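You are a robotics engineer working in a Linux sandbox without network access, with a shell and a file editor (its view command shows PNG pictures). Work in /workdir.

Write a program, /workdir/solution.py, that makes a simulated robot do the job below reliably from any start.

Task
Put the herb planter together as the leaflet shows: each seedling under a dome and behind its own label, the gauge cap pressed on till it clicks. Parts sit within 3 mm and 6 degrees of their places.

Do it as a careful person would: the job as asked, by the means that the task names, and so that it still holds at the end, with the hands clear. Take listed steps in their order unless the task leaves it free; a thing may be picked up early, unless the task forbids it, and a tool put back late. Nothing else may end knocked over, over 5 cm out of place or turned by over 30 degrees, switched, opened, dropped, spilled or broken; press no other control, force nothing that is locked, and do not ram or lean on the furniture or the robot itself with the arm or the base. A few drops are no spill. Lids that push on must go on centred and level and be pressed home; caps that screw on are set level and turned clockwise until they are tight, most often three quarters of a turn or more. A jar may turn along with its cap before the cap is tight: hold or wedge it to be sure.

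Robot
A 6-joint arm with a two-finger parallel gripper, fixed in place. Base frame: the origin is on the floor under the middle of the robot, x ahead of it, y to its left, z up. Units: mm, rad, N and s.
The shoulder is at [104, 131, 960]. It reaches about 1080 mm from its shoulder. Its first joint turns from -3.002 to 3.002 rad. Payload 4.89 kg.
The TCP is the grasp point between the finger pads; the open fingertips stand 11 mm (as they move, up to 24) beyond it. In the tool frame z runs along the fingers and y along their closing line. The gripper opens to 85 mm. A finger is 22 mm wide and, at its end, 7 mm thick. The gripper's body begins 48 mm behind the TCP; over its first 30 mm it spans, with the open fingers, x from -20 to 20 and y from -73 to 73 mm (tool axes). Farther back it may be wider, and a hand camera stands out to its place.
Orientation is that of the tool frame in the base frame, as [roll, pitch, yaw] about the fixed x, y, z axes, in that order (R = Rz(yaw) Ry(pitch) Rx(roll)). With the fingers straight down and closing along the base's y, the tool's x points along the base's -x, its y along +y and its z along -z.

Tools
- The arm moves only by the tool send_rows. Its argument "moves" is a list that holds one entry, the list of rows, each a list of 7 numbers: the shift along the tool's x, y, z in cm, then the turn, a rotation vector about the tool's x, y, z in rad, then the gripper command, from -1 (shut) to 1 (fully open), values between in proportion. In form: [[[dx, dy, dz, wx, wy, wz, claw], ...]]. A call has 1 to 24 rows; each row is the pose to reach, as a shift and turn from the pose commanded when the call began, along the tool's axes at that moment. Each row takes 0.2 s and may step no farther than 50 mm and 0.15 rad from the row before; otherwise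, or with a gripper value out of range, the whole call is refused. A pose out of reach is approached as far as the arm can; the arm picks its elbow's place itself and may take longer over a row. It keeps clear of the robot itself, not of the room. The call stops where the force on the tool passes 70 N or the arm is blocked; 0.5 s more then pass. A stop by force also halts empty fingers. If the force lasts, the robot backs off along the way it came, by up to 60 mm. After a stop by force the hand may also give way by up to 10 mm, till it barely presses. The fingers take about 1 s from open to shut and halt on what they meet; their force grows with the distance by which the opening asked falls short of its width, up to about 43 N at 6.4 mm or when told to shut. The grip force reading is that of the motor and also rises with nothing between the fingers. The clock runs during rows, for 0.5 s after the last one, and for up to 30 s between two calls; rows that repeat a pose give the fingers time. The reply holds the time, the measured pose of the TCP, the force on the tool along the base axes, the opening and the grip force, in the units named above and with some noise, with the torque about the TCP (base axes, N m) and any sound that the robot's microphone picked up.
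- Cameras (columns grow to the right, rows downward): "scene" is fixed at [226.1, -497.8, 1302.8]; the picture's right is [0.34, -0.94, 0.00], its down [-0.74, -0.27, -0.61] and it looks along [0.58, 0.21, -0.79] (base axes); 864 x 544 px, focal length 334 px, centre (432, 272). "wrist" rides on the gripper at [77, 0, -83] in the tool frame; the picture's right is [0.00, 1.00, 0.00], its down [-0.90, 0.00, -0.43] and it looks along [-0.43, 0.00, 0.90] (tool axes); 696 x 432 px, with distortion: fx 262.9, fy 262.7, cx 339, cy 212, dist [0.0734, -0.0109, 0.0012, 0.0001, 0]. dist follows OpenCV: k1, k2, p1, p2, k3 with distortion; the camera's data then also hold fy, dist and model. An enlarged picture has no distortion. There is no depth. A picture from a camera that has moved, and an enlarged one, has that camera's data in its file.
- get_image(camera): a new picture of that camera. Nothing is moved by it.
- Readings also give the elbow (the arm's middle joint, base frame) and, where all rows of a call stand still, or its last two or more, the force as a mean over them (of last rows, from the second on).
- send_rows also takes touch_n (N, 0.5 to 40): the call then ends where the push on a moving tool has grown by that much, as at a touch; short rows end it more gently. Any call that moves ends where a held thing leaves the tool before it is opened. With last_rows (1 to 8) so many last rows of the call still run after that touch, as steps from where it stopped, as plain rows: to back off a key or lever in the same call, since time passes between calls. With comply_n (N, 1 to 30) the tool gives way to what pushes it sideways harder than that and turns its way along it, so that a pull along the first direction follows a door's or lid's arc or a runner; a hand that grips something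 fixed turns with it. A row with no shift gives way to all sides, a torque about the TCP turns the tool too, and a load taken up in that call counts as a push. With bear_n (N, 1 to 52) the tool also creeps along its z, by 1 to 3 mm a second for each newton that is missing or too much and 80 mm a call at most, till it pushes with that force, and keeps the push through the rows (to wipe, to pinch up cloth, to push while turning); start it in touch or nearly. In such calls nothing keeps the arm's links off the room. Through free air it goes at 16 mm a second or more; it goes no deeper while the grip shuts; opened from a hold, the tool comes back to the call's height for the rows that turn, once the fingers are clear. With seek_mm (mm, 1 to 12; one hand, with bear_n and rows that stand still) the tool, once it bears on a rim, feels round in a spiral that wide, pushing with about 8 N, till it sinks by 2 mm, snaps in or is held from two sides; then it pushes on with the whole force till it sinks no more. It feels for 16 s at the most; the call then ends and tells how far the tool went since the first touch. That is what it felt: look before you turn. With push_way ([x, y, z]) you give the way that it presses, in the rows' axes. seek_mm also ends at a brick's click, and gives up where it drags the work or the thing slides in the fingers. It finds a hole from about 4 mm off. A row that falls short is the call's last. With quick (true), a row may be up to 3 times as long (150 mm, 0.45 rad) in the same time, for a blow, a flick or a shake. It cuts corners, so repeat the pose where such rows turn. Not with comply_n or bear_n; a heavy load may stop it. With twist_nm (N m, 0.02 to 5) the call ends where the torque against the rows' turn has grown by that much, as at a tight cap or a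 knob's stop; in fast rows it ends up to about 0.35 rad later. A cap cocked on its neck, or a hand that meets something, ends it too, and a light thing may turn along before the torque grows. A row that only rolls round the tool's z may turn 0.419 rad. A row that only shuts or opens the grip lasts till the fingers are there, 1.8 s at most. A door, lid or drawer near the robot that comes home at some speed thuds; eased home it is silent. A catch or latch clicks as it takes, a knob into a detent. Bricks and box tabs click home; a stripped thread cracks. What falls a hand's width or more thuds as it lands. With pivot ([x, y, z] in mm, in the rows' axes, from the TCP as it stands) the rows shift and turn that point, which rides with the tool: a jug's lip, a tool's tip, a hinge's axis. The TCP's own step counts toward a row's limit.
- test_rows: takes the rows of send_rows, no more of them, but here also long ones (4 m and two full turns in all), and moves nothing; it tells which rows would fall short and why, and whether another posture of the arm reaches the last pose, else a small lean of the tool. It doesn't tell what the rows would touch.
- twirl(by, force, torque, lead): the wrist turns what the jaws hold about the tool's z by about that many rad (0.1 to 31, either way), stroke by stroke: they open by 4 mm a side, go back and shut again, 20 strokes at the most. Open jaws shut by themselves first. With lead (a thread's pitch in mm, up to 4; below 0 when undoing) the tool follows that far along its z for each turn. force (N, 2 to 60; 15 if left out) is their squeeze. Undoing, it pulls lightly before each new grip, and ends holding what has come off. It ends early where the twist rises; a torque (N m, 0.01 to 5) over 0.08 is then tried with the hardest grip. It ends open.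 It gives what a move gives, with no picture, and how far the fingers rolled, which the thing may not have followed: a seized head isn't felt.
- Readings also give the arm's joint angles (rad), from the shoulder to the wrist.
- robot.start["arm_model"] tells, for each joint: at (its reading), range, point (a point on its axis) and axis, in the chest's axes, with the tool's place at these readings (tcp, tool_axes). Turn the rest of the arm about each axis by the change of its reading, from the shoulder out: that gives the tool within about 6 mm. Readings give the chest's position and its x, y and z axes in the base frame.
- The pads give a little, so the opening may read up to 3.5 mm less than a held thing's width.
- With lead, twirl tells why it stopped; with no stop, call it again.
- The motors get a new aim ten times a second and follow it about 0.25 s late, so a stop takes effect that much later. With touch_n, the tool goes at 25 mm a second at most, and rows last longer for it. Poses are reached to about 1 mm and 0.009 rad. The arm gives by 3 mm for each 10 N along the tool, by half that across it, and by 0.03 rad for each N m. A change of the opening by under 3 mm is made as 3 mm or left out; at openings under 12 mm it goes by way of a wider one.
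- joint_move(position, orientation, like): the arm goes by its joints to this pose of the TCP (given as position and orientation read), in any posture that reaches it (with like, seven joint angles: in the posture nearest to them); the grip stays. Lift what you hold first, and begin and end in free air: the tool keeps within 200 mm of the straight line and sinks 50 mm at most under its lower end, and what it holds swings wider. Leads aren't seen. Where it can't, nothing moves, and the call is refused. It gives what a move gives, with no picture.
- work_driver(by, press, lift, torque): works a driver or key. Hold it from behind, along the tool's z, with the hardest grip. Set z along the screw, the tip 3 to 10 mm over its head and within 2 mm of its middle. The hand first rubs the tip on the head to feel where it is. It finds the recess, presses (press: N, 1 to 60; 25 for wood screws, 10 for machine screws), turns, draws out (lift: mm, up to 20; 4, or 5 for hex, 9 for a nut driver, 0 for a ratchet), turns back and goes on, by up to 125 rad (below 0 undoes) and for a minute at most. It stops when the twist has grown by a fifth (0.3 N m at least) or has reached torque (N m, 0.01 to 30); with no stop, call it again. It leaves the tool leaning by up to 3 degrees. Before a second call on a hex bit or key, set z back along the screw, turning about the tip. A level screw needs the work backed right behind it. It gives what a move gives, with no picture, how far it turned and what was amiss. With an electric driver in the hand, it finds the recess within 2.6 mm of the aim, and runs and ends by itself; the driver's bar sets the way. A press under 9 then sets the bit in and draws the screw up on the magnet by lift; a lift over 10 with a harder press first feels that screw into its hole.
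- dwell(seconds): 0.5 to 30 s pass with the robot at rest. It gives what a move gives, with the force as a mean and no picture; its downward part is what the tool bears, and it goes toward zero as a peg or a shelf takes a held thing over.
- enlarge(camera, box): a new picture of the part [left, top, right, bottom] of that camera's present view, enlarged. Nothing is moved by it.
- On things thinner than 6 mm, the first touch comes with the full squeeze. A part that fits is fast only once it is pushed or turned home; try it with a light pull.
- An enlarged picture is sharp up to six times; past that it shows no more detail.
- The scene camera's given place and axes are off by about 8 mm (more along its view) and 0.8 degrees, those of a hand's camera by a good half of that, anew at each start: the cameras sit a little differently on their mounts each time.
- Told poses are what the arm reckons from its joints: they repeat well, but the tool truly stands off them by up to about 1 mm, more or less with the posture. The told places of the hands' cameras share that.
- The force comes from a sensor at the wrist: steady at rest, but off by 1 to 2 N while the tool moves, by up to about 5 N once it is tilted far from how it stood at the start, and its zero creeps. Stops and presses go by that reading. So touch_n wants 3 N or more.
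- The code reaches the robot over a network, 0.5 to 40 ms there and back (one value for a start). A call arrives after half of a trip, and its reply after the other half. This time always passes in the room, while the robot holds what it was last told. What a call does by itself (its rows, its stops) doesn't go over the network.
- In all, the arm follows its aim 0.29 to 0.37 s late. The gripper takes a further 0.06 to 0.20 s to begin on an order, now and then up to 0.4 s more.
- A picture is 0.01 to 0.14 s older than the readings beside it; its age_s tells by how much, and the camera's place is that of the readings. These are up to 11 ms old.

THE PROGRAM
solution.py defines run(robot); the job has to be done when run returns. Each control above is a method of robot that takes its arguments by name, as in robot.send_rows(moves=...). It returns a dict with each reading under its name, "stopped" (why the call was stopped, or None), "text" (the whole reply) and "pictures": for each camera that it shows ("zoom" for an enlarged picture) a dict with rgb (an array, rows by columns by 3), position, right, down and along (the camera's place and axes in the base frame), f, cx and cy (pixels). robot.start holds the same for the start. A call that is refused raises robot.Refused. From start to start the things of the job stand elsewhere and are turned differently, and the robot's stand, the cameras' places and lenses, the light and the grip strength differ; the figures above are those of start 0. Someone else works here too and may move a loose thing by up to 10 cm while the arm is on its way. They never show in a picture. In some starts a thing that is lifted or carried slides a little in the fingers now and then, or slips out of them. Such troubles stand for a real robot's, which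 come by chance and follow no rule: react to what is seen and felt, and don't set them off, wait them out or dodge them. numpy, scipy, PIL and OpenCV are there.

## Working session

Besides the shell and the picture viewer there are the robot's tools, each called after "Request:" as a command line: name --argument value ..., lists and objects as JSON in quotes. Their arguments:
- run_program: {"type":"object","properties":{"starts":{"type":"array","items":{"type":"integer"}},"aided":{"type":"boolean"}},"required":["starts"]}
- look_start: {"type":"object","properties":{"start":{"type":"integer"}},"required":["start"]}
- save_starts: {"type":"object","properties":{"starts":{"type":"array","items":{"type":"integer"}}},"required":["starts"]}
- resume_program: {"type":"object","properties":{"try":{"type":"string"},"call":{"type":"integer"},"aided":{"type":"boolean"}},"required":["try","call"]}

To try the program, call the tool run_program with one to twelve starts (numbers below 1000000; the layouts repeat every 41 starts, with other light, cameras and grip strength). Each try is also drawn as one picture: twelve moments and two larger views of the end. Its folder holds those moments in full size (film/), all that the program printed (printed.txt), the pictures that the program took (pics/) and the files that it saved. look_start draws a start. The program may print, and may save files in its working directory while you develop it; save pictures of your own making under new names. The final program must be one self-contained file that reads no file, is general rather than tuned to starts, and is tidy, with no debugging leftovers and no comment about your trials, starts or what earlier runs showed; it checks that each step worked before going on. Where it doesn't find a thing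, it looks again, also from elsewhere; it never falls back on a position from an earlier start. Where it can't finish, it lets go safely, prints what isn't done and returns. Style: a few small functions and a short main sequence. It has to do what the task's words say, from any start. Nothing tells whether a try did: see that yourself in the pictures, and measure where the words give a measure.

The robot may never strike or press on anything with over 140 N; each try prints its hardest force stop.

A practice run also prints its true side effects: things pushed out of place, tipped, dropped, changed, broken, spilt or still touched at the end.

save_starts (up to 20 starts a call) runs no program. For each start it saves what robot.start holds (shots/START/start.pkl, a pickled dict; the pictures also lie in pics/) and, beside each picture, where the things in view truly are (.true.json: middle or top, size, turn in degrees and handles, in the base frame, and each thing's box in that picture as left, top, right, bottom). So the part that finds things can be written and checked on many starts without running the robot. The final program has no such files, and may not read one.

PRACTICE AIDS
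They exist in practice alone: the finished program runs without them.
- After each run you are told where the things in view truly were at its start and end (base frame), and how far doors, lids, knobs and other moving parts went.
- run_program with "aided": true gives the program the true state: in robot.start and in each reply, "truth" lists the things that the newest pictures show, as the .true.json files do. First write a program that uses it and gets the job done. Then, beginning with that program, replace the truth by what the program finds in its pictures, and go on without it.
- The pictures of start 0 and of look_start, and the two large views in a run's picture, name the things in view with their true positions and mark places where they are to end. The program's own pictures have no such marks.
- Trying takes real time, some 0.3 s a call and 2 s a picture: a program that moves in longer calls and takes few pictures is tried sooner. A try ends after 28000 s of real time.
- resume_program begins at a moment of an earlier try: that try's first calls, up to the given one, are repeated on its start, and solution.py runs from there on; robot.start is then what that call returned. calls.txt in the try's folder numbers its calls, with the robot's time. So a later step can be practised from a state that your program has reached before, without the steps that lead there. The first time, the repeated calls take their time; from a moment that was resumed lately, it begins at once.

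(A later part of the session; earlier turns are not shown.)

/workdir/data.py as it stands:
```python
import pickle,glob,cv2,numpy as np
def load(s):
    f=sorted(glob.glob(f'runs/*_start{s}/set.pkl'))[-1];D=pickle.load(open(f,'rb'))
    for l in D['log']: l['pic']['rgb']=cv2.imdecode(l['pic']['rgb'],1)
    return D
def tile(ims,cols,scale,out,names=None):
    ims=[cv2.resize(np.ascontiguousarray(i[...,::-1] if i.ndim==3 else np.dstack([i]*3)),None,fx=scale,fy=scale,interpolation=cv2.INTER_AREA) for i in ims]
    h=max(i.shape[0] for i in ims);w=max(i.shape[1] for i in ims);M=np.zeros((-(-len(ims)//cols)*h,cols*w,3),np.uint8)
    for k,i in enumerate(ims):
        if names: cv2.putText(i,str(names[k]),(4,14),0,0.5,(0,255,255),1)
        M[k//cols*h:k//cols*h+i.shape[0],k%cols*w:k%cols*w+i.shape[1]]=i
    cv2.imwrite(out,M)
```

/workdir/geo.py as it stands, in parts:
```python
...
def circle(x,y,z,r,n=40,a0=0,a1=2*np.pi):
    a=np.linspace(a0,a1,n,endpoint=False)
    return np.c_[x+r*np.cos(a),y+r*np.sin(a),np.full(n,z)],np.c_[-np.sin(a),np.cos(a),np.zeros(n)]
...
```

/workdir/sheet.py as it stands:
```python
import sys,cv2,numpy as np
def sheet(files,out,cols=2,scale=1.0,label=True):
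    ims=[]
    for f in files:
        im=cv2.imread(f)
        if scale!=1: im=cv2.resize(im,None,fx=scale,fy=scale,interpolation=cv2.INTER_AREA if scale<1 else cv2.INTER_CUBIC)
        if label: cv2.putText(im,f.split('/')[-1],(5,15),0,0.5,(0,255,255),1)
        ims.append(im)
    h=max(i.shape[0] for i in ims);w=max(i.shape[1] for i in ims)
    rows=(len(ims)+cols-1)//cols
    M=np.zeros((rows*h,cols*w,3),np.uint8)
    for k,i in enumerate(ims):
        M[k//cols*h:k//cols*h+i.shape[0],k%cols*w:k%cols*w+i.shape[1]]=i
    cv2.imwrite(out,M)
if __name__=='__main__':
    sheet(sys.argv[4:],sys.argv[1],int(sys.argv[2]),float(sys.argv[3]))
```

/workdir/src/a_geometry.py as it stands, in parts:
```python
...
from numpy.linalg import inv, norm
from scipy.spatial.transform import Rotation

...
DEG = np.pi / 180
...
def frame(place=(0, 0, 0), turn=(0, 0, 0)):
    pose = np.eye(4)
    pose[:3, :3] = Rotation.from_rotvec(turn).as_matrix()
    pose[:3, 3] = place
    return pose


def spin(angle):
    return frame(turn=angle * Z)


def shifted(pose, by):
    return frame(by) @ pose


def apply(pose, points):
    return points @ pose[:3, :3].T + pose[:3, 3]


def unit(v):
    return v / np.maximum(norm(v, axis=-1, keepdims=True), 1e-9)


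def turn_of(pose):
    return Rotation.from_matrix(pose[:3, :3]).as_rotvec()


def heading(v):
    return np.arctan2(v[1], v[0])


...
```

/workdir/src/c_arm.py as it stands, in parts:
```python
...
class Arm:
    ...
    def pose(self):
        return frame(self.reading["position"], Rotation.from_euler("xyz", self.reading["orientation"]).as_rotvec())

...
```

View /workdir/tmp/a.png

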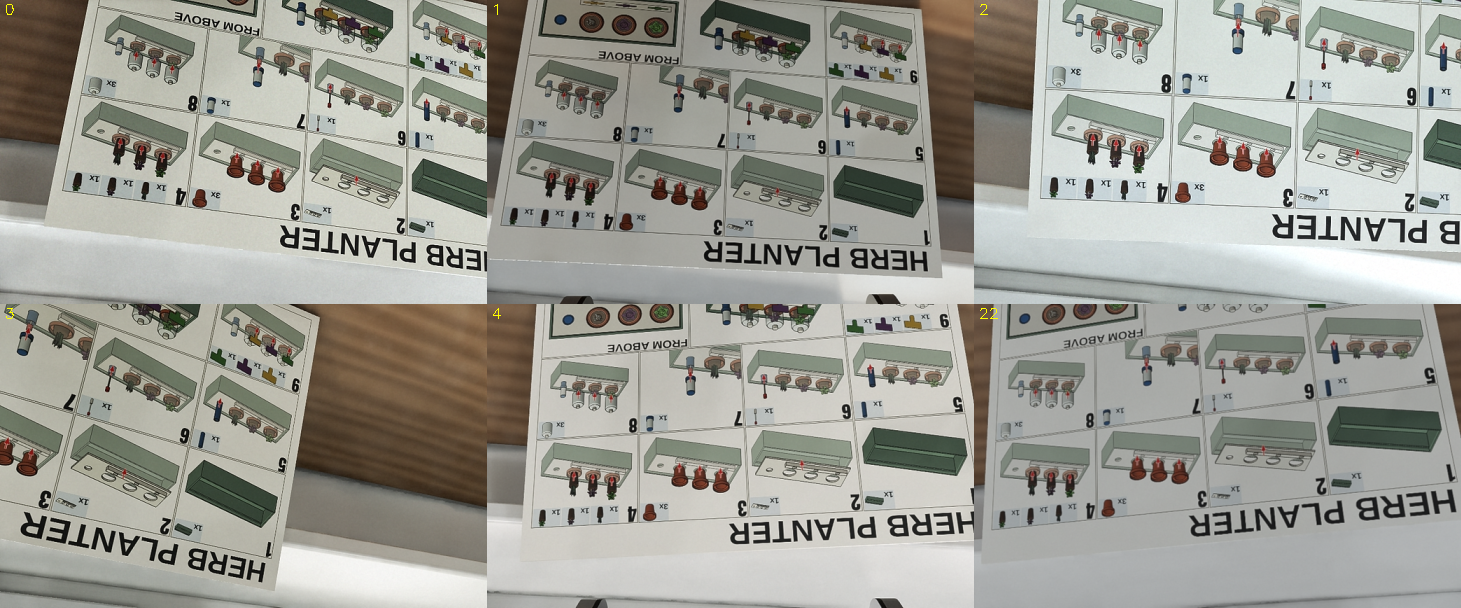

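View /workdir/tmp/b.png

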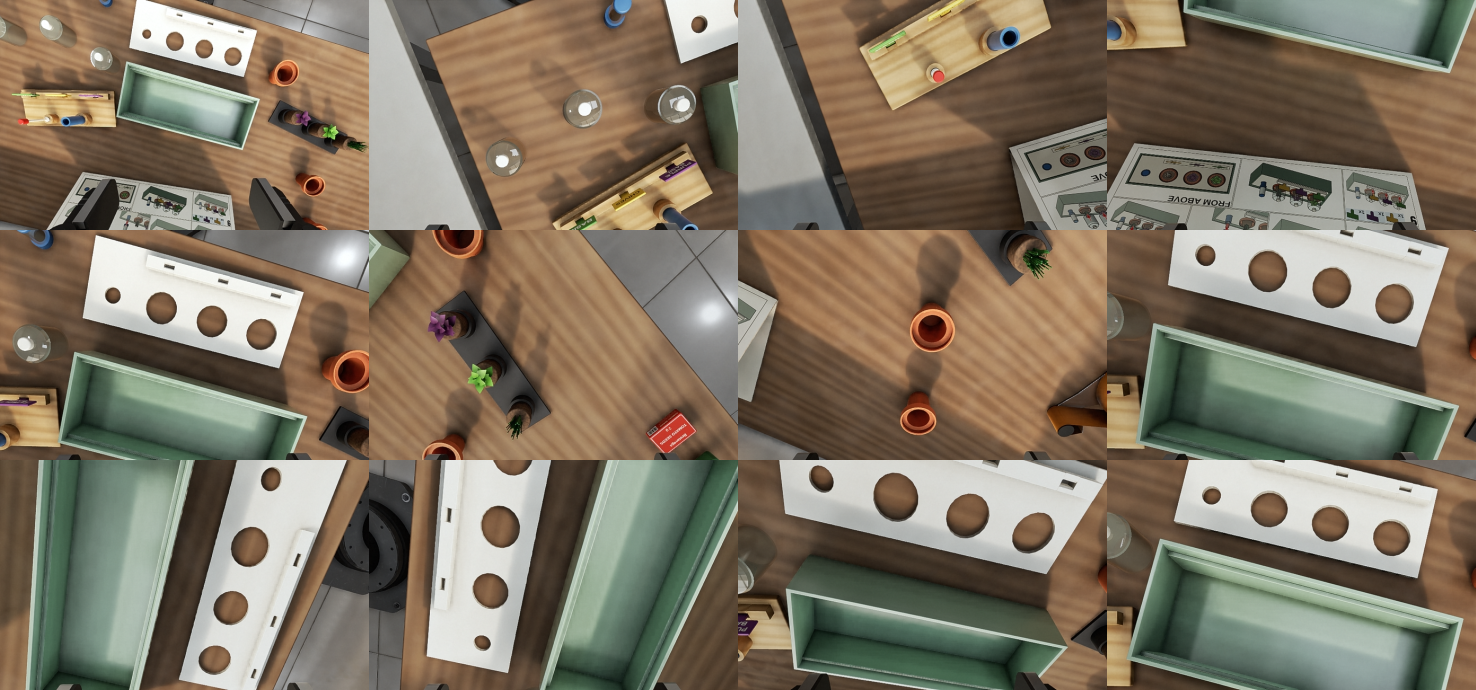

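```bash
cd /workdir && ls runs/013_start3/film && python3 sheet.py tmp/a.png 3 0.55 shots/3/pics/000_scene.png shots/8/pics/000_scene.png shots/13/pics/000_scene.png $(ls runs/013_start3/film/* | sed -n '3p;8p;13p')
```

```text
00_0s.png
01_6s.png
02_20s.png
03_26s.png
04_36s.png
05_50s.png
06_56s.png
07_67s.png
08_72s.png
09_79s.png
10_91s.png
11_95s.png
```

View /workdir/tmp/a.png

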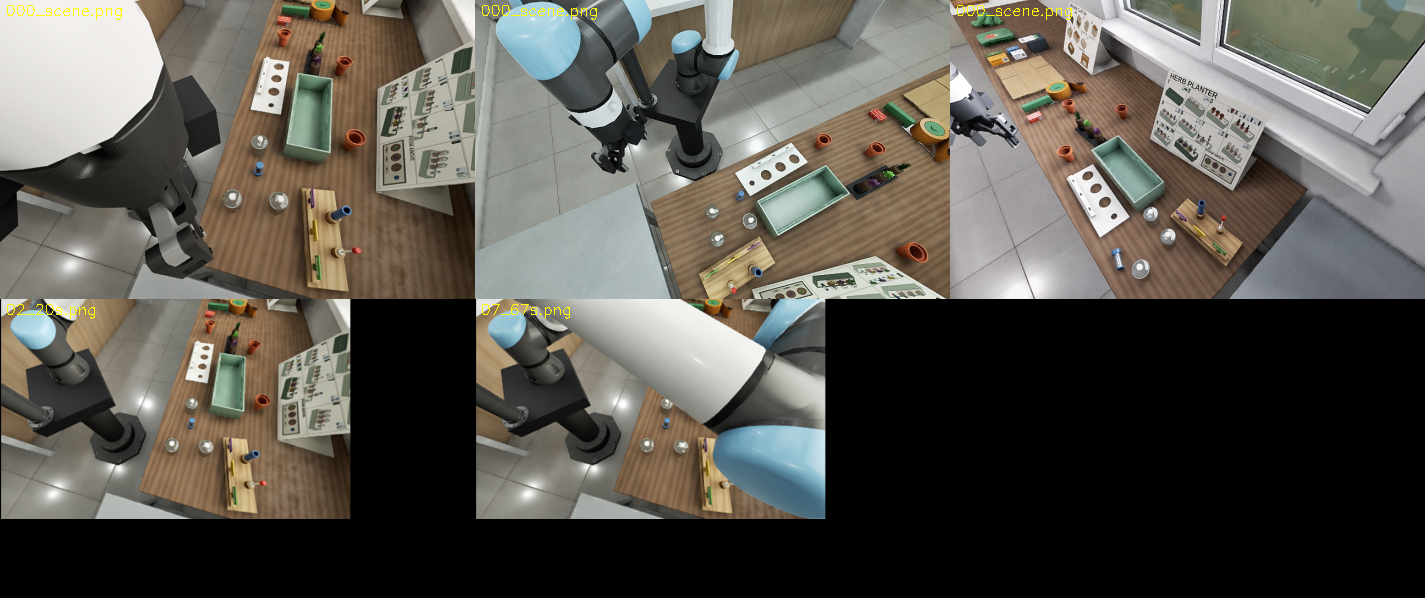

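```bash
cd /workdir && python3 -c "
from data import *
D=load(1);L=D['log'];print([(i,l['name']) for i,l in enumerate(L)])
S=pickle.load(open('shots/1/start.pkl','rb'))
tile([L[1]['pic']['rgb'],S['pictures']['scene']['rgb']],2,1,'tmp/a.png')
print({k:v for k,v in L[1]['pic'].items() if k!='rgb'})
print(L[1]['tool'])
"
```

```text
[(0, 'scan'), (1, 'survey'), (2, 'survey'), (3, 'survey'), (4, 'survey'), (5, 'survey'), (6, 'survey'), (7, 'leaflet'), (8, 'calib'), (9, 'calib'), (10, 'calib'), (11, 'calib'), (12, 'calib'), (13, 'seedling dome'), (14, 'basil label'), (15, 'seedling dome'), (16, 'gauge float'), (17, 'chive label'), (18, 'gauge cap'), (19, 'gauge tube'), (20, 'purple basil label'), (21, 'seedling dome'), (22, 'planter pot'), (23, 'planter pot'), (24, 'purple basil seedling'), (25, 'planter pot'), (26, 'basil seedling'), (27, 'chive seedling')]
{'position': array([ 311.8, -504.9, 1159.3]), 'right': array([0.8925, 0.4509, 0.0019]), 'down': array([ 0.4378, -0.8676,  0.2356]), 'along': array([ 0.1078, -0.2096, -0.9719]), 'f': 544.9, 'cx': 349.2, 'cy': 345.0, 'age_s': 0.041}
[[-4.41742477e-01  8.92526265e-01 -9.08870230e-02  3.38100000e+02]
 [ 8.73512718e-01  4.50992724e-01  1.83251451e-01 -5.57500000e+02]
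 [ 2.04546119e-01  1.55897934e-03 -9.78855686e-01  1.06310000e+03]
 [ 0.00000000e+00  0.00000000e+00  0.00000000e+00  1.00000000e+00]]
```

View /workdir/tmp/a.png

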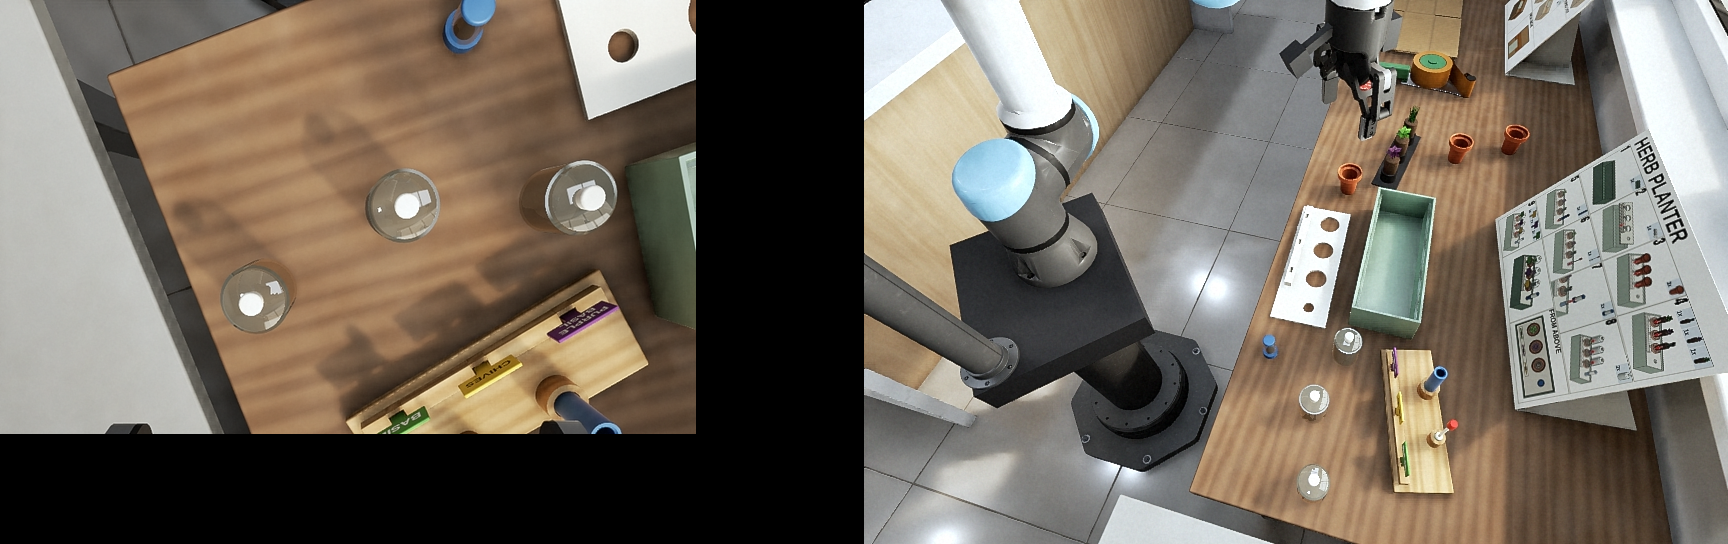

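```bash
cd /workdir && python3 -c "
from data import *
D=load(1);L=D['log'];S=pickle.load(open('shots/1/start.pkl','rb'))['pictures']['scene'];W=L[1]['pic']
def ray(c,u,v): return np.array(c['along'])+(u-c['cx'])/c['f']*np.array(c['right'])+(v-c['cy'])/c['f']*np.array(c['down'])
n=np.cross(ray(W,20,0),ray(W,212,434))
for uv in [(257,496),(446,544)]:
    d=ray(S,*uv);t=(W['position']-S['position'])@n/(d@n);print('cab',S['position']+t*d)
for uv in [(108,76),(250,434)]:
    d=ray(W,*uv);print('table',W['position']+d*(740-W['position'][2])/d[2])
for uv in [(1495-864,219),(1517-864,408),(1636-864,430)]:
    d=ray(S,*uv);print('leaf',S['position']+d*(740-S['position'][2])/d[2])
"
```

```text
cab [  36.79285992 -456.74522251  764.24539119]
cab [ 245.66900345 -642.11914584  790.91366259]
table [ 117.98620402 -497.54007921  740.        ]
table [ 319.35553285 -699.51257841  740.        ]
leaf [ 909.83619987 -318.87605953  740.        ]
leaf [ 646.53965009 -645.6190524   740.        ]
leaf [ 789.21601616 -766.39757973  740.        ]
```

```bash
cd /workdir && python3 -c "
from data import *
ims=[];names=[]
for s in (1,2,4):
    L=load(s)['log']
    for n in ['basil seedling','purple basil seedling','chive seedling','seedling dome','gauge cap','gauge float','chive label']:
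        l=[l for l in L if l['name']==n][0];ims.append(l['pic']['rgb'][:,130:566]);names.append(s)
tile(ims,7,0.52,'tmp/a.png',names)
"
```

```text
(no output)
```

View /workdir/tmp/a.png

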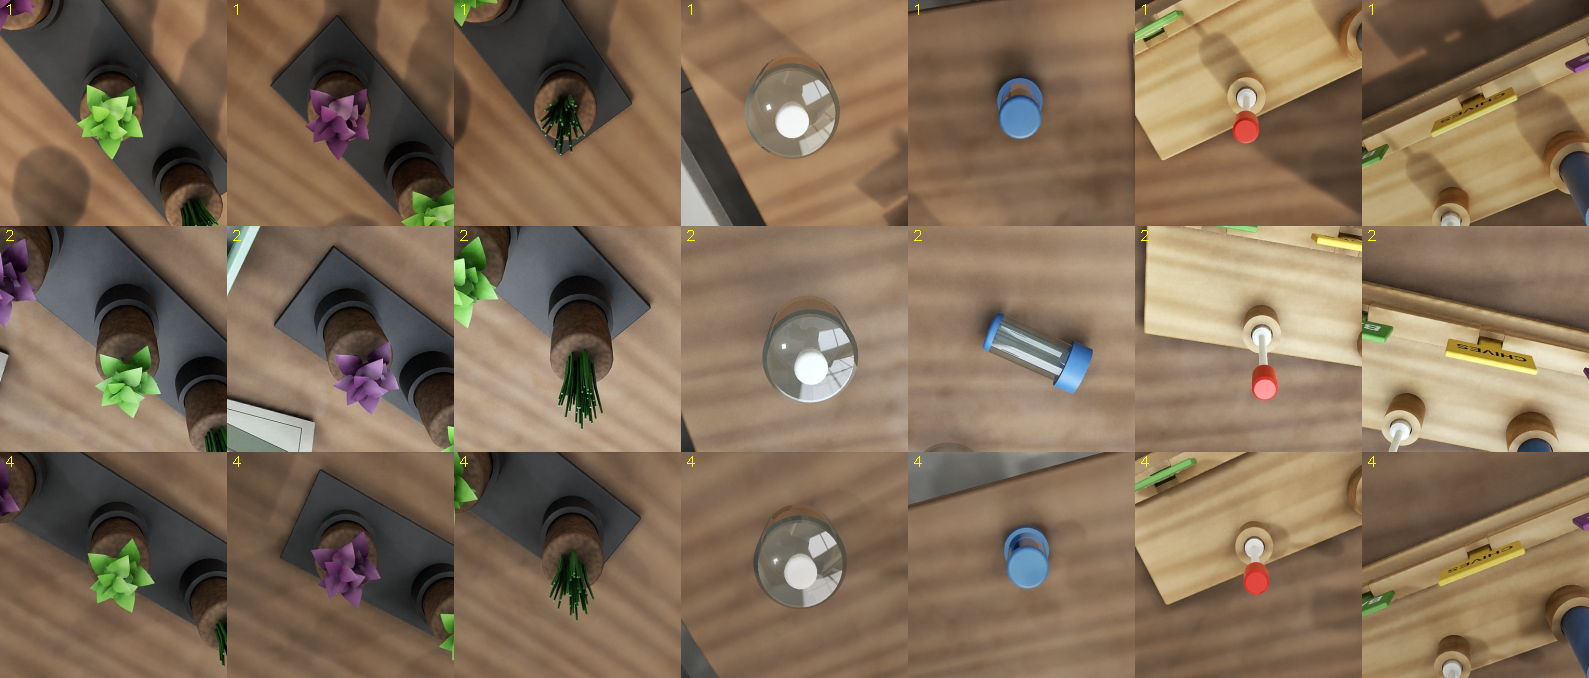

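```bash
cd /workdir && cat > src/b_shapes.py <<'E'


# ---------------------------------------------------------------- shapes

def ring(z, radius, x=0.0, y=0.0):
    """A level circle as an array of (point, direction) pairs."""
    angle = np.linspace(0, 2 * np.pi, int(20 + radius), endpoint=False)[:, None]
    out = np.cos(angle) * X + np.sin(angle) * Y
    return np.stack([(x, y, z) + radius * out, np.cross(Z, out)], axis=1)


def line(start, end):
    way = np.subtract(end, start)
    count = int(2.2 * np.sqrt(norm(way)))
    points = start + way * (np.arange(count)[:, None] + 0.5) / count
    return np.stack([points, np.tile(unit(way), (count, 1))], axis=1)


def loop(*corners):
    return np.vstack([line(a, b) for a, b in zip(corners, corners[1:] + corners[:1])])


def rectangle(x0, x1, y0, y1, z):
    return loop((x0, y0, z), (x1, y0, z), (x1, y1, z), (x0, y1, z))


def signed_distance(excess):
    return norm(np.maximum(excess, 0), axis=0) + np.minimum(np.max(excess, axis=0), 0)


@dataclass
class Cone:
    z0: float
    r0: float
    z1: float
    r1: float
    colour: str = ""
    bore: float = -1e3
    outlined: bool = True

    def distance(self, points):
        r, z = np.hypot(points[..., 0], points[..., 1]), points[..., 2]
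        radius = np.interp(z, (self.z0, self.z1), (self.r0, self.r1))
        return signed_distance(np.stack([np.maximum(r - radius, self.bore - r), np.maximum(self.z0 - z, z - self.z1)]))

    def skin(self):
        shares = np.linspace(0.15, 0.85, 2 + int((self.z1 - self.z0) / 15))
        rings = [ring(self.z0 + t * (self.z1 - self.z0), self.r0 + t * (self.r1 - self.r0)) for t in shares]
        rings += [ring(z, (max(self.bore, 0) + r) / 2) for z, r in ((self.z0, self.r0), (self.z1, self.r1))]
        return np.vstack(rings)[::2, 0]

    def outline(self, eye):
        """The two straight edges that show from the eye."""
        radius = self.r0 + (self.r1 - self.r0) * (eye[2] - self.z0) / (self.z1 - self.z0)
        if not self.outlined or abs(radius) > 0.8 * norm(eye[:2]):
            return []
        sides = [spin(heading(eye) + sign * np.arccos(radius / norm(eye[:2])))[:3, 0] for sign in (1, -1)]
        return [line(self.r0 * side + self.z0 * Z, self.r1 * side + self.z1 * Z) for side in sides]


@dataclass
class Box:
    low: tuple
    high: tuple
    colour: str = ""

    def distance(self, points):
        return signed_distance(np.moveaxis(np.maximum(self.low - points, points - self.high), -1, 0))

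    def skin(self):
        faces = []
        for axis in range(3):
            marks = [np.linspace(a, b, 2 * int(np.sqrt(b - a) / 1.7 + 1) + 1)[1::2] for a, b in zip(self.low, self.high)]
            marks[axis] = self.low[axis], self.high[axis]
            faces += product(*marks)
        return np.array(faces, float)

    def outline(self, eye):
        return []


@dataclass
class Grip:
    """Where the fingertips go on a part, and the openings before, in and after the hold."""
    tip: tuple
    width: float
    wide: float
    squeeze: float = 0
    slack: float = 8


@dataclass(eq=False)
class Shape:
    name: str
    colour: str
    solids: list
    edges: list
    rests: list
    grip: Grip = None
    headings: int = 1
    backdrop: list = field(default_factory=list)

    def __post_init__(self):
        self.skin = np.vstack([solid.skin() for solid in self.solids])
        self.paint = np.vstack([solid.skin() for solid in self.solids if solid.colour == self.colour])
        self.middle = (self.skin.min(axis=0) + self.skin.max(axis=0)) / 2
        self.size = norm(self.skin - self.middle, axis=1).max()


@dataclass(eq=False)
class Thing:
    shape: Shape
    pose: np.ndarray
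    match: float = 0

    @property
    def middle(self):
        return apply(self.pose, self.shape.middle)

    def distance(self, points, opaque=False):
        local = apply(inv(self.pose), points)
        return np.min([s.distance(local) for s in self.shape.solids if not (opaque and s.colour == "clear")], axis=0)


TABLE = 740.0
POT_XS, HOLE_Y, GAUGE_X, SLOT_Y = (-104, -32, 40), 14, 108, -37


def standing(height=0):
    return frame((TABLE + height) * Z)


def lying(z0, r0, z1, r1):
    """The pose in which two rings of a round part lie on the table."""
    slope = np.arctan2(r1 - r0, z1 - z0)
    return frame((TABLE + r0 * np.cos(slope) - z0 * np.sin(slope)) * Z, (np.pi / 2 - slope) * Y)


def seedling(name, colour, crown):
    return Shape(name, colour, [Cone(0, 14.8, 60, 16.6), crown], [ring(59.3, 16.3), ring(0, 14.6)],
                 [standing(5)], Grip((0, 0, 45), 31, 50, squeeze=29.5, slack=11))


def label(name, colour):
    return Shape(name, colour, [Box((-23, -1.5, 24), (23, 1.5, 48), colour), Box((-6, -1.5, 0), (6, 1.5, 24))],
                 [loop((-23, y, 24), (23, y, 24), (23, y, 48), (-23, y, 48)) for y in (-1.5, 1.5)],
                 [standing(10)], Grip((0, 0, 33), 2.7, 22, slack=11), headings=8)


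TROUGH = Shape("trough", "sage",
               [Box((-150, -60, 0), (150, 60, 6), "sage")]
               + [Box((-150, y, 6), (150, y + 4, 69.2), "sage") for y in (-60, 56)]
               + [Box((x, -60, 6), (x + 4, 60, 69.2), "sage") for x in (-150, 146)],
               [rectangle(-150, 150, -60, 60, 69.2), rectangle(-146, 146, -56, 56, 69.2)],
               [standing()], headings=8, backdrop=[rectangle(-185, 185, -95, 95, 35)])
DECK = Shape("deck", "white",
             [Box((-143, -53, 0), (143, 53, 5), "white"), Box((-133.7, -44, 5), (69.7, -30, 20), "white")],
             [rectangle(-143, 143, -53, 53, 5), ring(5, 10.65, GAUGE_X, HOLE_Y)]
             + [ring(5, 21.2, x, HOLE_Y) for x in POT_XS]
             + [rectangle(x - 6.85, x + 6.85, SLOT_Y - 3.6, SLOT_Y + 3.6, 20) for x in POT_XS],
             [standing()], Grip((-5, SLOT_Y, 8), 14.1, 34, slack=5), headings=16,
             backdrop=[rectangle(-158, 158, -68, 68, 5)] + [ring(5, 11, x, HOLE_Y) for x in POT_XS])
LEAFLET = Shape("leaflet", "white", [Box((-210, 0, 0), (210, 3, 297), "white")],
                [loop((-210, 0, 0), (210, 0, 0), (210, 0, 297), (-210, 0, 297))],
                [frame(TABLE * Z, -27 * DEG * X)], headings=16,
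                backdrop=[line((-230, 0, 200), (-230, 0, -20)), line((-230, 0, -20), (230, 0, -20)),
                          line((230, 0, -20), (230, 0, 200))])
POT = Shape("pot", "clay",
            [Cone(0, 16.4, 46.6, 20.5, "clay"), Cone(46.6, 27, 50, 27, "clay", 17.4, outlined=False),
             Cone(46.6, 27, 58, 27, "clay", 24.9)],
            [ring(58, 27), ring(58, 25.4), ring(46.6, 27), ring(50, 17.4), ring(0, 16)],
            [standing()], Grip((0, 0, 46), 52, 72, squeeze=48, slack=6))
SEEDLINGS = [seedling("basil seedling", "green", Cone(72, 14, 88, 8, "green", outlined=False)),
             seedling("purple basil seedling", "purple", Cone(72, 14, 88, 8, "purple", outlined=False)),
             seedling("chive seedling", "green", Cone(62, 5, 94, 9, "green", outlined=False))]
TUBE = Shape("gauge tube", "blue", [Cone(0, 10, 88, 10, "blue", 6.5)], [ring(88, 10), ring(88, 8), ring(0, 10)],
             [standing(10)], Grip((0, 0, 64), 19.5, 40))
FLOAT = Shape("gauge float", "red", [Cone(0, 5.5, 30, 5.5), Cone(30, 2, 90.7, 2), Cone(90.7, 5.6, 106, 5.6, "red")],
              [ring(105.5, 5.2), ring(90.7, 5.6), ring(29.5, 5.2)],
              [standing(10)], Grip((0, 0, 91), 10.8, 32))
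CAP = Shape("gauge cap", "blue",
            [Cone(0, 13, 10.7, 13, "blue"), Cone(10.7, 10.5, 49.7, 10.5, "clear"), Cone(49.7, 10.5, 54, 10.5, "blue")],
            [ring(0, 13), ring(10.7, 13), ring(49.7, 10.5), ring(53.5, 10.2)],
            [standing(), lying(0, 13, 54, 10.5)], Grip((0, 0, 22), 20.7, 42))
DOME = Shape("dome", "white",
             [Cone(0, 23.65, 55.6, 23.65, "clear"), Cone(55.6, 23.65, 64.6, 7.5, "clear", outlined=False),
              Cone(64.6, 7.5, 75, 7.5, "white")],
             [ring(55.6, 23.65), ring(0, 23.65), ring(64.6, 7.5), ring(74.2, 7.2)],
             [standing()], Grip((0, 0, 66), 15.3, 36))
LABELS = [label("basil label", "green"), label("purple basil label", "purple"), label("chive label", "yellow")]
E
cat > src/d_vision.py <<'E'


# ---------------------------------------------------------------- vision

# For each colour: its hue, how far the hue may stray, and the least and most saturation.
COLOURS = {"sage": (135, 55, 0.06, 0.7), "clay": (13, 10, 0.55, 2), "red": (2, 13, 0.45, 2), "blue": (212, 18, 0.3, 2),
           "green": (105, 35, 0.35, 2), "purple": (295, 35, 0.25, 2), "yellow": (51, 9, 0.5, 2),
           "white": (0, 360, -1, 0.14)}


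def ramp(excess, softness):
    return np.clip(0.5 + excess / softness, 0, 1)


class View:
    """An enlarged picture, with maps of its edge directions and colours."""

    def __init__(self, picture, mount, balance):
        self.told = np.eye(4)
        self.told[:3] = np.column_stack([picture[key] for key in ("right", "down", "along", "position")])
        self.pose = self.told @ mount
        self.focal, self.centre = picture["f"], np.array([picture["cx"], picture["cy"]]) - 0.5
        self.image = cv2.GaussianBlur(picture["rgb"].astype(np.float32), (0, 0), 0.8)
        self.hsv = cv2.cvtColor((self.image * balance / 255).astype(np.float32), cv2.COLOR_RGB2HSV)
        self.colours = {}
        log = np.log(cv2.GaussianBlur(self.image, (0, 0), 0.8) + 25)
        slope = cv2.Sobel(log, -1, 1, 0, scale=1 / 8) + 1j * cv2.Sobel(log, -1, 0, 1, scale=1 / 8)
        twice = (slope**2).sum(axis=2)
        self.edges = twice / (np.abs(twice) + 0.002)
        self.edges = self.edges * 0.6 + 0.4 * (blurred(self.edges.real, 2) + 1j * blurred(self.edges.imag, 2))

    def colour(self, name):
        """How well each pixel has that colour, from 0 to 1."""
        if name not in self.colours:
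            hue, spread, least, most = COLOURS[name]
            h, s, v = np.moveaxis(self.hsv, 2, 0)
            fit = ramp(spread - abs((h - hue + 180) % 360 - 180), spread * 0.6) * ramp(s - least, abs(least) * 0.4)
            self.colours[name] = fit * ramp(most - s, 0.12) * ramp(v - (0.42 if name == "white" else 0.06), 0.1)
        return self.colours[name]

    def pixels(self, points):
        local = (points - self.pose[:3, 3]) @ self.pose[:3, :3]
        return local[..., :2] / np.maximum(local[..., 2:], 1) * self.focal + self.centre

    def point(self, pixel, height):
        ray = self.pose[:3, :3] @ np.append((pixel - self.centre) / self.focal, 1)
        return self.pose[:3, 3] + ray * (height - self.pose[2, 3]) / ray[2]

    def holds(self, pixels, margin=0):
        return ((pixels > margin) & (pixels < np.array(self.image.shape[1::-1]) - 1 - margin)).all(axis=-1)

    def read(self, layer, pixels):
        inside = self.holds(pixels)
        columns, rows = np.moveaxis(np.round(pixels * inside[..., None]).astype(int), -1, 0)
        return layer[rows, columns] * inside


def blurred(layer, sigma):
    return cv2.GaussianBlur(np.ascontiguousarray(layer, np.float32), (0, 0), sigma)


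def visible(points, eye, things):
    """Which points have nothing between them and the eye."""
    rays = points[:, None] + unit(eye - points)[:, None] * np.geomspace(1, 150, 26)[:, None]
    seen = np.ones(len(points), bool)
    for thing in things:
        near = norm(rays - thing.middle, axis=2) < thing.shape.size + 5
        if near.any():
            seen[np.nonzero(near)[0][thing.distance(rays[near], opaque=True) < -0.15]] = False
    return seen


class Sight:
    """The edges and coloured points of a thing that a view should show, in the thing's frame."""

    def __init__(self, thing, view, others):
        shape, eye = thing.shape, view.pose[:3, 3]
        things = [thing] + [other for other in others if other is not thing]
        self.view, self.colour = view, view.colour(shape.colour)
        edges = np.vstack(shape.edges + [e for s in shape.solids for e in s.outline(apply(inv(thing.pose), eye))])
        self.edges = edges[visible(apply(thing.pose, edges[:, 0]), eye, things)]
        self.paint = shape.paint[visible(apply(thing.pose, shape.paint), eye, things)]
        self.backdrop = np.vstack(shape.backdrop)[:, 0] if shape.backdrop else np.zeros((0, 3))

    def rate(self, poses):
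        """For each pose, how well the edges and the colour match the picture, each up to 1."""
        def pixels(points):
            return self.view.pixels(points @ poses[:, :3, :3].transpose(0, 2, 1) + poses[:, None, :3, 3])

        def mean(values, at):
            return values.sum(axis=1) / np.maximum(self.view.holds(at).sum(axis=1), 0.6 * at.shape[1] + 4)

        at, paint, backdrop = pixels(self.edges[:, 0]), pixels(self.paint), pixels(self.backdrop)
        way = unit(pixels(self.edges.sum(axis=1)) - at) @ (1, -1j)
        edges = mean(-(self.view.read(self.view.edges, at) * way**2).real, at)
        colour = mean(self.view.read(self.colour, paint), paint)
        return edges, colour - 0.7 * mean(self.view.read(self.colour, backdrop), backdrop)

    def match(self, pose):
        edges, colour = np.clip(self.rate(pose[None]), 0, 1)[:, 0]
        return edges * ramp(colour - 0.25, 0.5)


def varied(thing, changes):
    """The thing's pose, shifted and turned about its middle by each row of changes."""
    poses = np.tile(np.eye(4), (len(changes), 1, 1))
    poses[:, :3, :3] = Rotation.from_rotvec(changes[:, 3:]).as_matrix()
    poses[:, :3, 3] = changes[:, :3] + thing.middle - poses[:, :3, :3] @ thing.middle
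    return poses @ thing.pose


def search(thing, sights, spread, rounds=6):
    """Moves the thing to the best match that a narrowing random search finds; returns its rating."""
    noise = np.random.default_rng(0).normal
    best = np.zeros((1, 6))
    for shrink in 0.55 ** np.arange(rounds):
        changes = np.vstack([best, np.repeat(best, 240 // len(best), axis=0) + noise(size=(240, 6)) * shrink @ spread])
        ratings = np.mean([sum(sight.rate(varied(thing, changes))) for sight in sights], axis=0)
        best = changes[np.argsort(-ratings)[:12]]
    thing.pose = varied(thing, best[:1])[0]
    return ratings.max()


def edge_offsets(thing, sight, reach):
    """Finds each edge within reach (mm) in the picture.

    Returns the points, the ways across their edges, and the offsets found that way, all in mm.
    """
    view = sight.view
    points = apply(thing.pose, sight.edges[:, 0])
    rays = points - view.pose[:3, 3]
    across = unit(np.cross(rays, sight.edges[:, 1] @ thing.pose[:3, :3].T))
    at = view.pixels(points)
    normal = unit(view.pixels(points + sight.edges[:, 1] @ thing.pose[:3, :3].T) - at)[:, ::-1] * (1, -1)
    scale = ((view.pixels(points + across) - at) * normal).sum(axis=1)
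    window = max(2.5, reach * np.median(abs(scale)))
    steps = np.arange(-window - 1, window + 1.01, 0.5)
    track = at[:, None] + steps[:, None] * normal[:, None]
    sideways = normal[:, None, ::-1] * (2, -2)
    profile = sum(cv2.remap(view.image, (track + k * sideways).astype(np.float32), None, cv2.INTER_LINEAR)
                  for k in (-1, 0, 1))
    slope = norm(profile[:, 2:] - profile[:, :-2], axis=2)
    peak = (slope * np.exp(-0.5 * (steps[1:-1] / window) ** 2)).argmax(axis=1).clip(1, slope.shape[1] - 2)
    before, top, after = (slope[np.arange(len(peak)), peak + k] for k in (-1, 0, 1))
    found = (top > np.maximum(before, after)) & (top > 6) & view.holds(at, window + 4)
    offsets = steps[peak + 1] + 0.25 * (before - after) / np.minimum(before - 2 * top + after, -1e-6)
    return points[found], across[found], offsets[found] / scale[found]


def refine(things, views, others, spread, mount_spread=np.zeros((6, 6)), reaches=(2.5, 1.5, 1, 0.6, 0.6)):
    """Fits the things' poses, and the camera's mount as far as it may vary, to the edges in the views."""
    spreads = block_diag(*[spread] * len(things), mount_spread)
    strayed = np.zeros(len(spreads))
    for reach in reaches:
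        slopes, offsets = [np.zeros((0, len(spreads)))], [np.zeros(0)]
        for (k, thing), view in product(enumerate(things), views):
            sight = Sight(thing, view, others)
            if len(sight.edges):
                points, across, offset = edge_offsets(thing, sight, reach)
                slope = np.zeros((len(points), len(spreads)))
                slope[:, 6 * k:6 * k + 6] = np.hstack([across, np.cross(points - thing.middle, across)])
                slope[:, -6:] = -np.hstack([across @ view.pose[:3, :3],
                                            np.cross(points - view.pose[:3, 3], across) @ view.pose[:3, :3]])
                slopes.append(slope @ spreads.T)
                offsets.append(offset)
        slopes, offsets, step = np.vstack(slopes), np.hstack(offsets), np.zeros(len(spreads))
        for _ in range(5):
            weighted = slopes.T / ((0.3 * reach) ** 2 + (offsets - slopes @ step) ** 2) / 8
            step = np.linalg.solve(weighted @ slopes + np.eye(len(step)), weighted @ offsets - strayed)
        strayed += step
        *changes, mount_change = (step @ spreads).reshape(-1, 6)
        for thing, change in zip(things, changes):
            thing.pose = varied(thing, change[None])[0]
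        for view in views:
            view.pose = view.pose @ frame(mount_change[:3], mount_change[3:])
    for thing in things:
        thing.match = np.mean([Sight(thing, view, others).match(thing.pose) for view in views])


def on_level(shift, turn):
    return np.diag([shift, shift, 0, 0, 0, turn])


def blobs(view, colour, radius, count):
    """The pixels around which the colour best forms a patch of that radius."""
    shrink = max(1, radius / 5)
    layer = cv2.resize(view.colour(colour), None, fx=1 / shrink, fy=1 / shrink, interpolation=cv2.INTER_AREA)
    contrast = blurred(layer, 0.6 * radius / shrink) - blurred(layer, 1.5 * radius / shrink)
    rows, columns = np.nonzero((contrast == cv2.dilate(contrast, np.ones((5, 5)))) & (contrast > 0.04))
    order = np.argsort(-contrast[rows, columns])[:count]
    return (np.column_stack([columns, rows])[order] + 0.5) * shrink


def detect(shape, view, others, rests):
    """The things of that shape that the view shows in one of the resting poses."""
    found = []
    for rest in rests:
        paint = apply(rest, shape.paint)
        centre = paint.mean(axis=0)
        radius = np.sqrt(paint.var(axis=0).sum())
        depth = norm(view.point(np.array(view.image.shape[1::-1]) / 2, centre[2]) - view.pose[:3, 3])
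        headings = shape.headings if rest[2, 2] > 0.8 else 16
        spread = on_level(0.35 * radius + 1, 2.5 / headings if headings > 1 else 0)
        for pixel in blobs(view, shape.colour, radius * view.focal / depth, 12 if headings == 1 else 4):
            place = frame(view.point(pixel, centre[2]))
            guesses = [Thing(shape, place @ spin(2 * np.pi * k / headings) @ shifted(rest, -centre))
                       for k in range(headings)]
            if all(other.distance(guesses[0].middle) > 8 for other in others):
                guesses.sort(key=lambda guess: -search(guess, [Sight(guess, view, others)], spread, rounds=2))
                for guess in guesses[:4]:
                    search(guess, [Sight(guess, view, others)], spread / 2)
                    refine([guess], [view], others, spread)
                    found.append(guess)
    return distinct(found)


def distinct(things):
    """The things, best match first, without those that stand in the place of a better one."""
    kept = []
    for thing in sorted(things, key=lambda t: -t.match):
        if thing.match > 0.12 and all(norm((thing.middle - k.middle)[:2]) > 0.6 * k.shape.size for k in kept):
            kept.append(thing)
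    return kept
E
sed -i 's/^from scipy.spatial.transform import Rotation/from scipy.linalg import block_diag\nfrom scipy.spatial.transform import Rotation/' src/a_geometry.py
cat > build.sh <<'E'
cat src/a_geometry.py src/b_shapes.py src/c_arm.py src/d_vision.py > core.py
E
sh build.sh
cat > vt.py <<'E'
from core import *
from data import *
import time
np.set_printoptions(precision=2,suppress=True,linewidth=160)
def draw(view,things,others=()):
    im=np.clip(view.image,0,255).astype(np.uint8).copy()
    for t in things:
        s=Sight(t,view,others)
        for u,v in view.pixels(apply(t.pose,s.edges[:,0])):
            if abs(u)<5000 and abs(v)<5000: cv2.circle(im,(int(round(u)),int(round(v))),1,(255,0,255),-1)
    return im
def yaw(t): return heading(t.pose[:3,0])/DEG
def calib(s):
    D=load(s);L=D['log'];V=[View(l['pic'],np.eye(4),1) for l in L if l['name'] in('scan','calib')]
    t0=time.time();tr=detect(TROUGH,V[0],[],TROUGH.rests);de=detect(DECK,V[0],tr[:1],DECK.rests);t1=time.time()
    print(s,[(t.pose[:2,3],round(yaw(t),1),round(t.match,2)) for t in tr[:2]+de[:2]],round(t1-t0,1))
    things=[tr[0],de[0]]
    refine(things,V,things,np.diag([5,5,.5,0,0,.03]),np.diag([4,4,4,.01,.01,.01]),(8,6,4,3,2,1.5,1,1,.7,.7))
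    M=inv(V[0].told)@V[0].pose
    print('  mount',M[:3,3],turn_of(M)/DEG,[(t.pose[:3,3],round(yaw(t),1),round(t.match,2)) for t in things],[t['centre'] for t in D['truth'] if 'deck' in t['name']][0],round(time.time()-t1,1))
    return D,M,things,V
if __name__=='__main__':
    ims=[]
    for s in (0,1,2,3,4,22):
        D,M,things,V=calib(s);ims+= [draw(V[0],things),draw(V[4],things)]
    tile(ims,4,0.55,'tmp/a.png')
E
python3 vt.py
```

```text
0 [(array([ 596.93, -282.93]), np.float64(45.3), np.float64(0.9)), (array([ 451.72, -200.99]), np.float64(-133.4), np.float64(0.88))] 6.0
  mount [-0.59 -0.95 -1.53] [-0.43 -0.08 -0.11] [(array([ 597.67, -285.25,  739.77]), np.float64(45.3), np.float64(0.78)), (array([ 452.96, -203.77,  740.21]), np.float64(-133.3), np.float64(0.85))] [453.0, -204.0, 750.0] 1.3
1 [(array([ 627.69, -322.25]), np.float64(-134.6), np.float64(0.8)), (array([ 499.58, -232.11]), np.float64(-133.3), np.float64(0.74)), (array([ 392.16, -324.11]), np.float64(-141.7), np.float64(0.22))] 4.7
  mount [-0.3   4.49 -4.52] [0.22 0.29 0.07] [(array([ 632.19, -320.2 ,  739.64]), np.float64(-134.7), np.float64(0.71)), (array([ 500.56, -229.92,  740.14]), np.float64(-133.1), np.float64(0.81))] [501.0, -230.0, 750.0] 1.3
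2 [(array([ 748.8 , -352.49]), np.float64(-135.2), np.float64(0.83)), (array([ 901.12, -506.59]), np.float64(54.3), np.float64(0.19)), (array([ 871.15, -639.75]), np.float64(-91.6), np.float64(0.16))] 5.2
  mount [ 0.12 -1.93  1.99] [-0.   -0.33 -0.07] [(array([ 744.19, -354.61,  740.21]), np.float64(-135.1), np.float64(0.57)), (array([ 897.06, -507.34,  740.72]), np.float64(54.4), np.float64(0.04))] [650.0, -251.0, 750.0] 1.0
3 [(array([ 632.14, -390.84]), np.float64(-135.0), np.float64(0.88)), (array([ 635.28, -185.35]), np.float64(-134.0), np.float64(0.8)), (array([ 855.86, -572.08]), np.float64(38.8), np.float64(0.2))] 5.5
  mount [2.36 1.16 2.49] [-0.06 -0.44  0.08] [(array([ 632.73, -392.73,  740.1 ]), np.float64(-135.1), np.float64(0.61)), (array([ 636.83, -187.95,  740.2 ]), np.float64(-134.0), np.float64(0.81))] [636.0, -187.0, 750.0] 1.3
4 [(array([ 628.42, -387.53]), np.float64(45.4), np.float64(0.7)), (array([ 720.55, -822.3 ]), np.float64(-66.6), np.float64(0.26)), (array([562.66,  41.74]), np.float64(45.1), np.float64(0.14))] 5.8
  mount [ 2.09 -1.54 -1.67] [-0.6  -0.53  0.07] [(array([ 630.42, -388.33,  738.07]), np.float64(44.9), np.float64(0.58)), (array([ 720.51, -831.72,  740.06]), np.float64(-66.9), np.float64(0.04))] [529.0, -287.0, 750.0] 1.1
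22 [(array([ 674.24, -137.3 ]), np.float64(-90.0), np.float64(0.83))] 4.8Traceback (most recent call last):
  File "/workdir/vt.py", line 25, in <module>
    D,M,things,V=calib(s);ims+= [draw(V[0],things),draw(V[4],things)]
                 ~~~~~^^^
  File "/workdir/vt.py", line 17, in calib
    things=[tr[0],de[0]]
                  ~~^^^
IndexError: list index out of range
```

```bash
cd /workdir && python3 -c "
from vt import *
ims=[]
for s in (2,4,22):
    l=load(s)['log'][0];v=View(l['pic'],np.eye(4),1)
    ims+=[l['pic']['rgb'],(v.colour('white')*255).astype(np.uint8),(abs(v.edges)*255).astype(np.uint8)]
tile(ims,3,0.66,'tmp/a.png')
"
```

```text
(no output)
```

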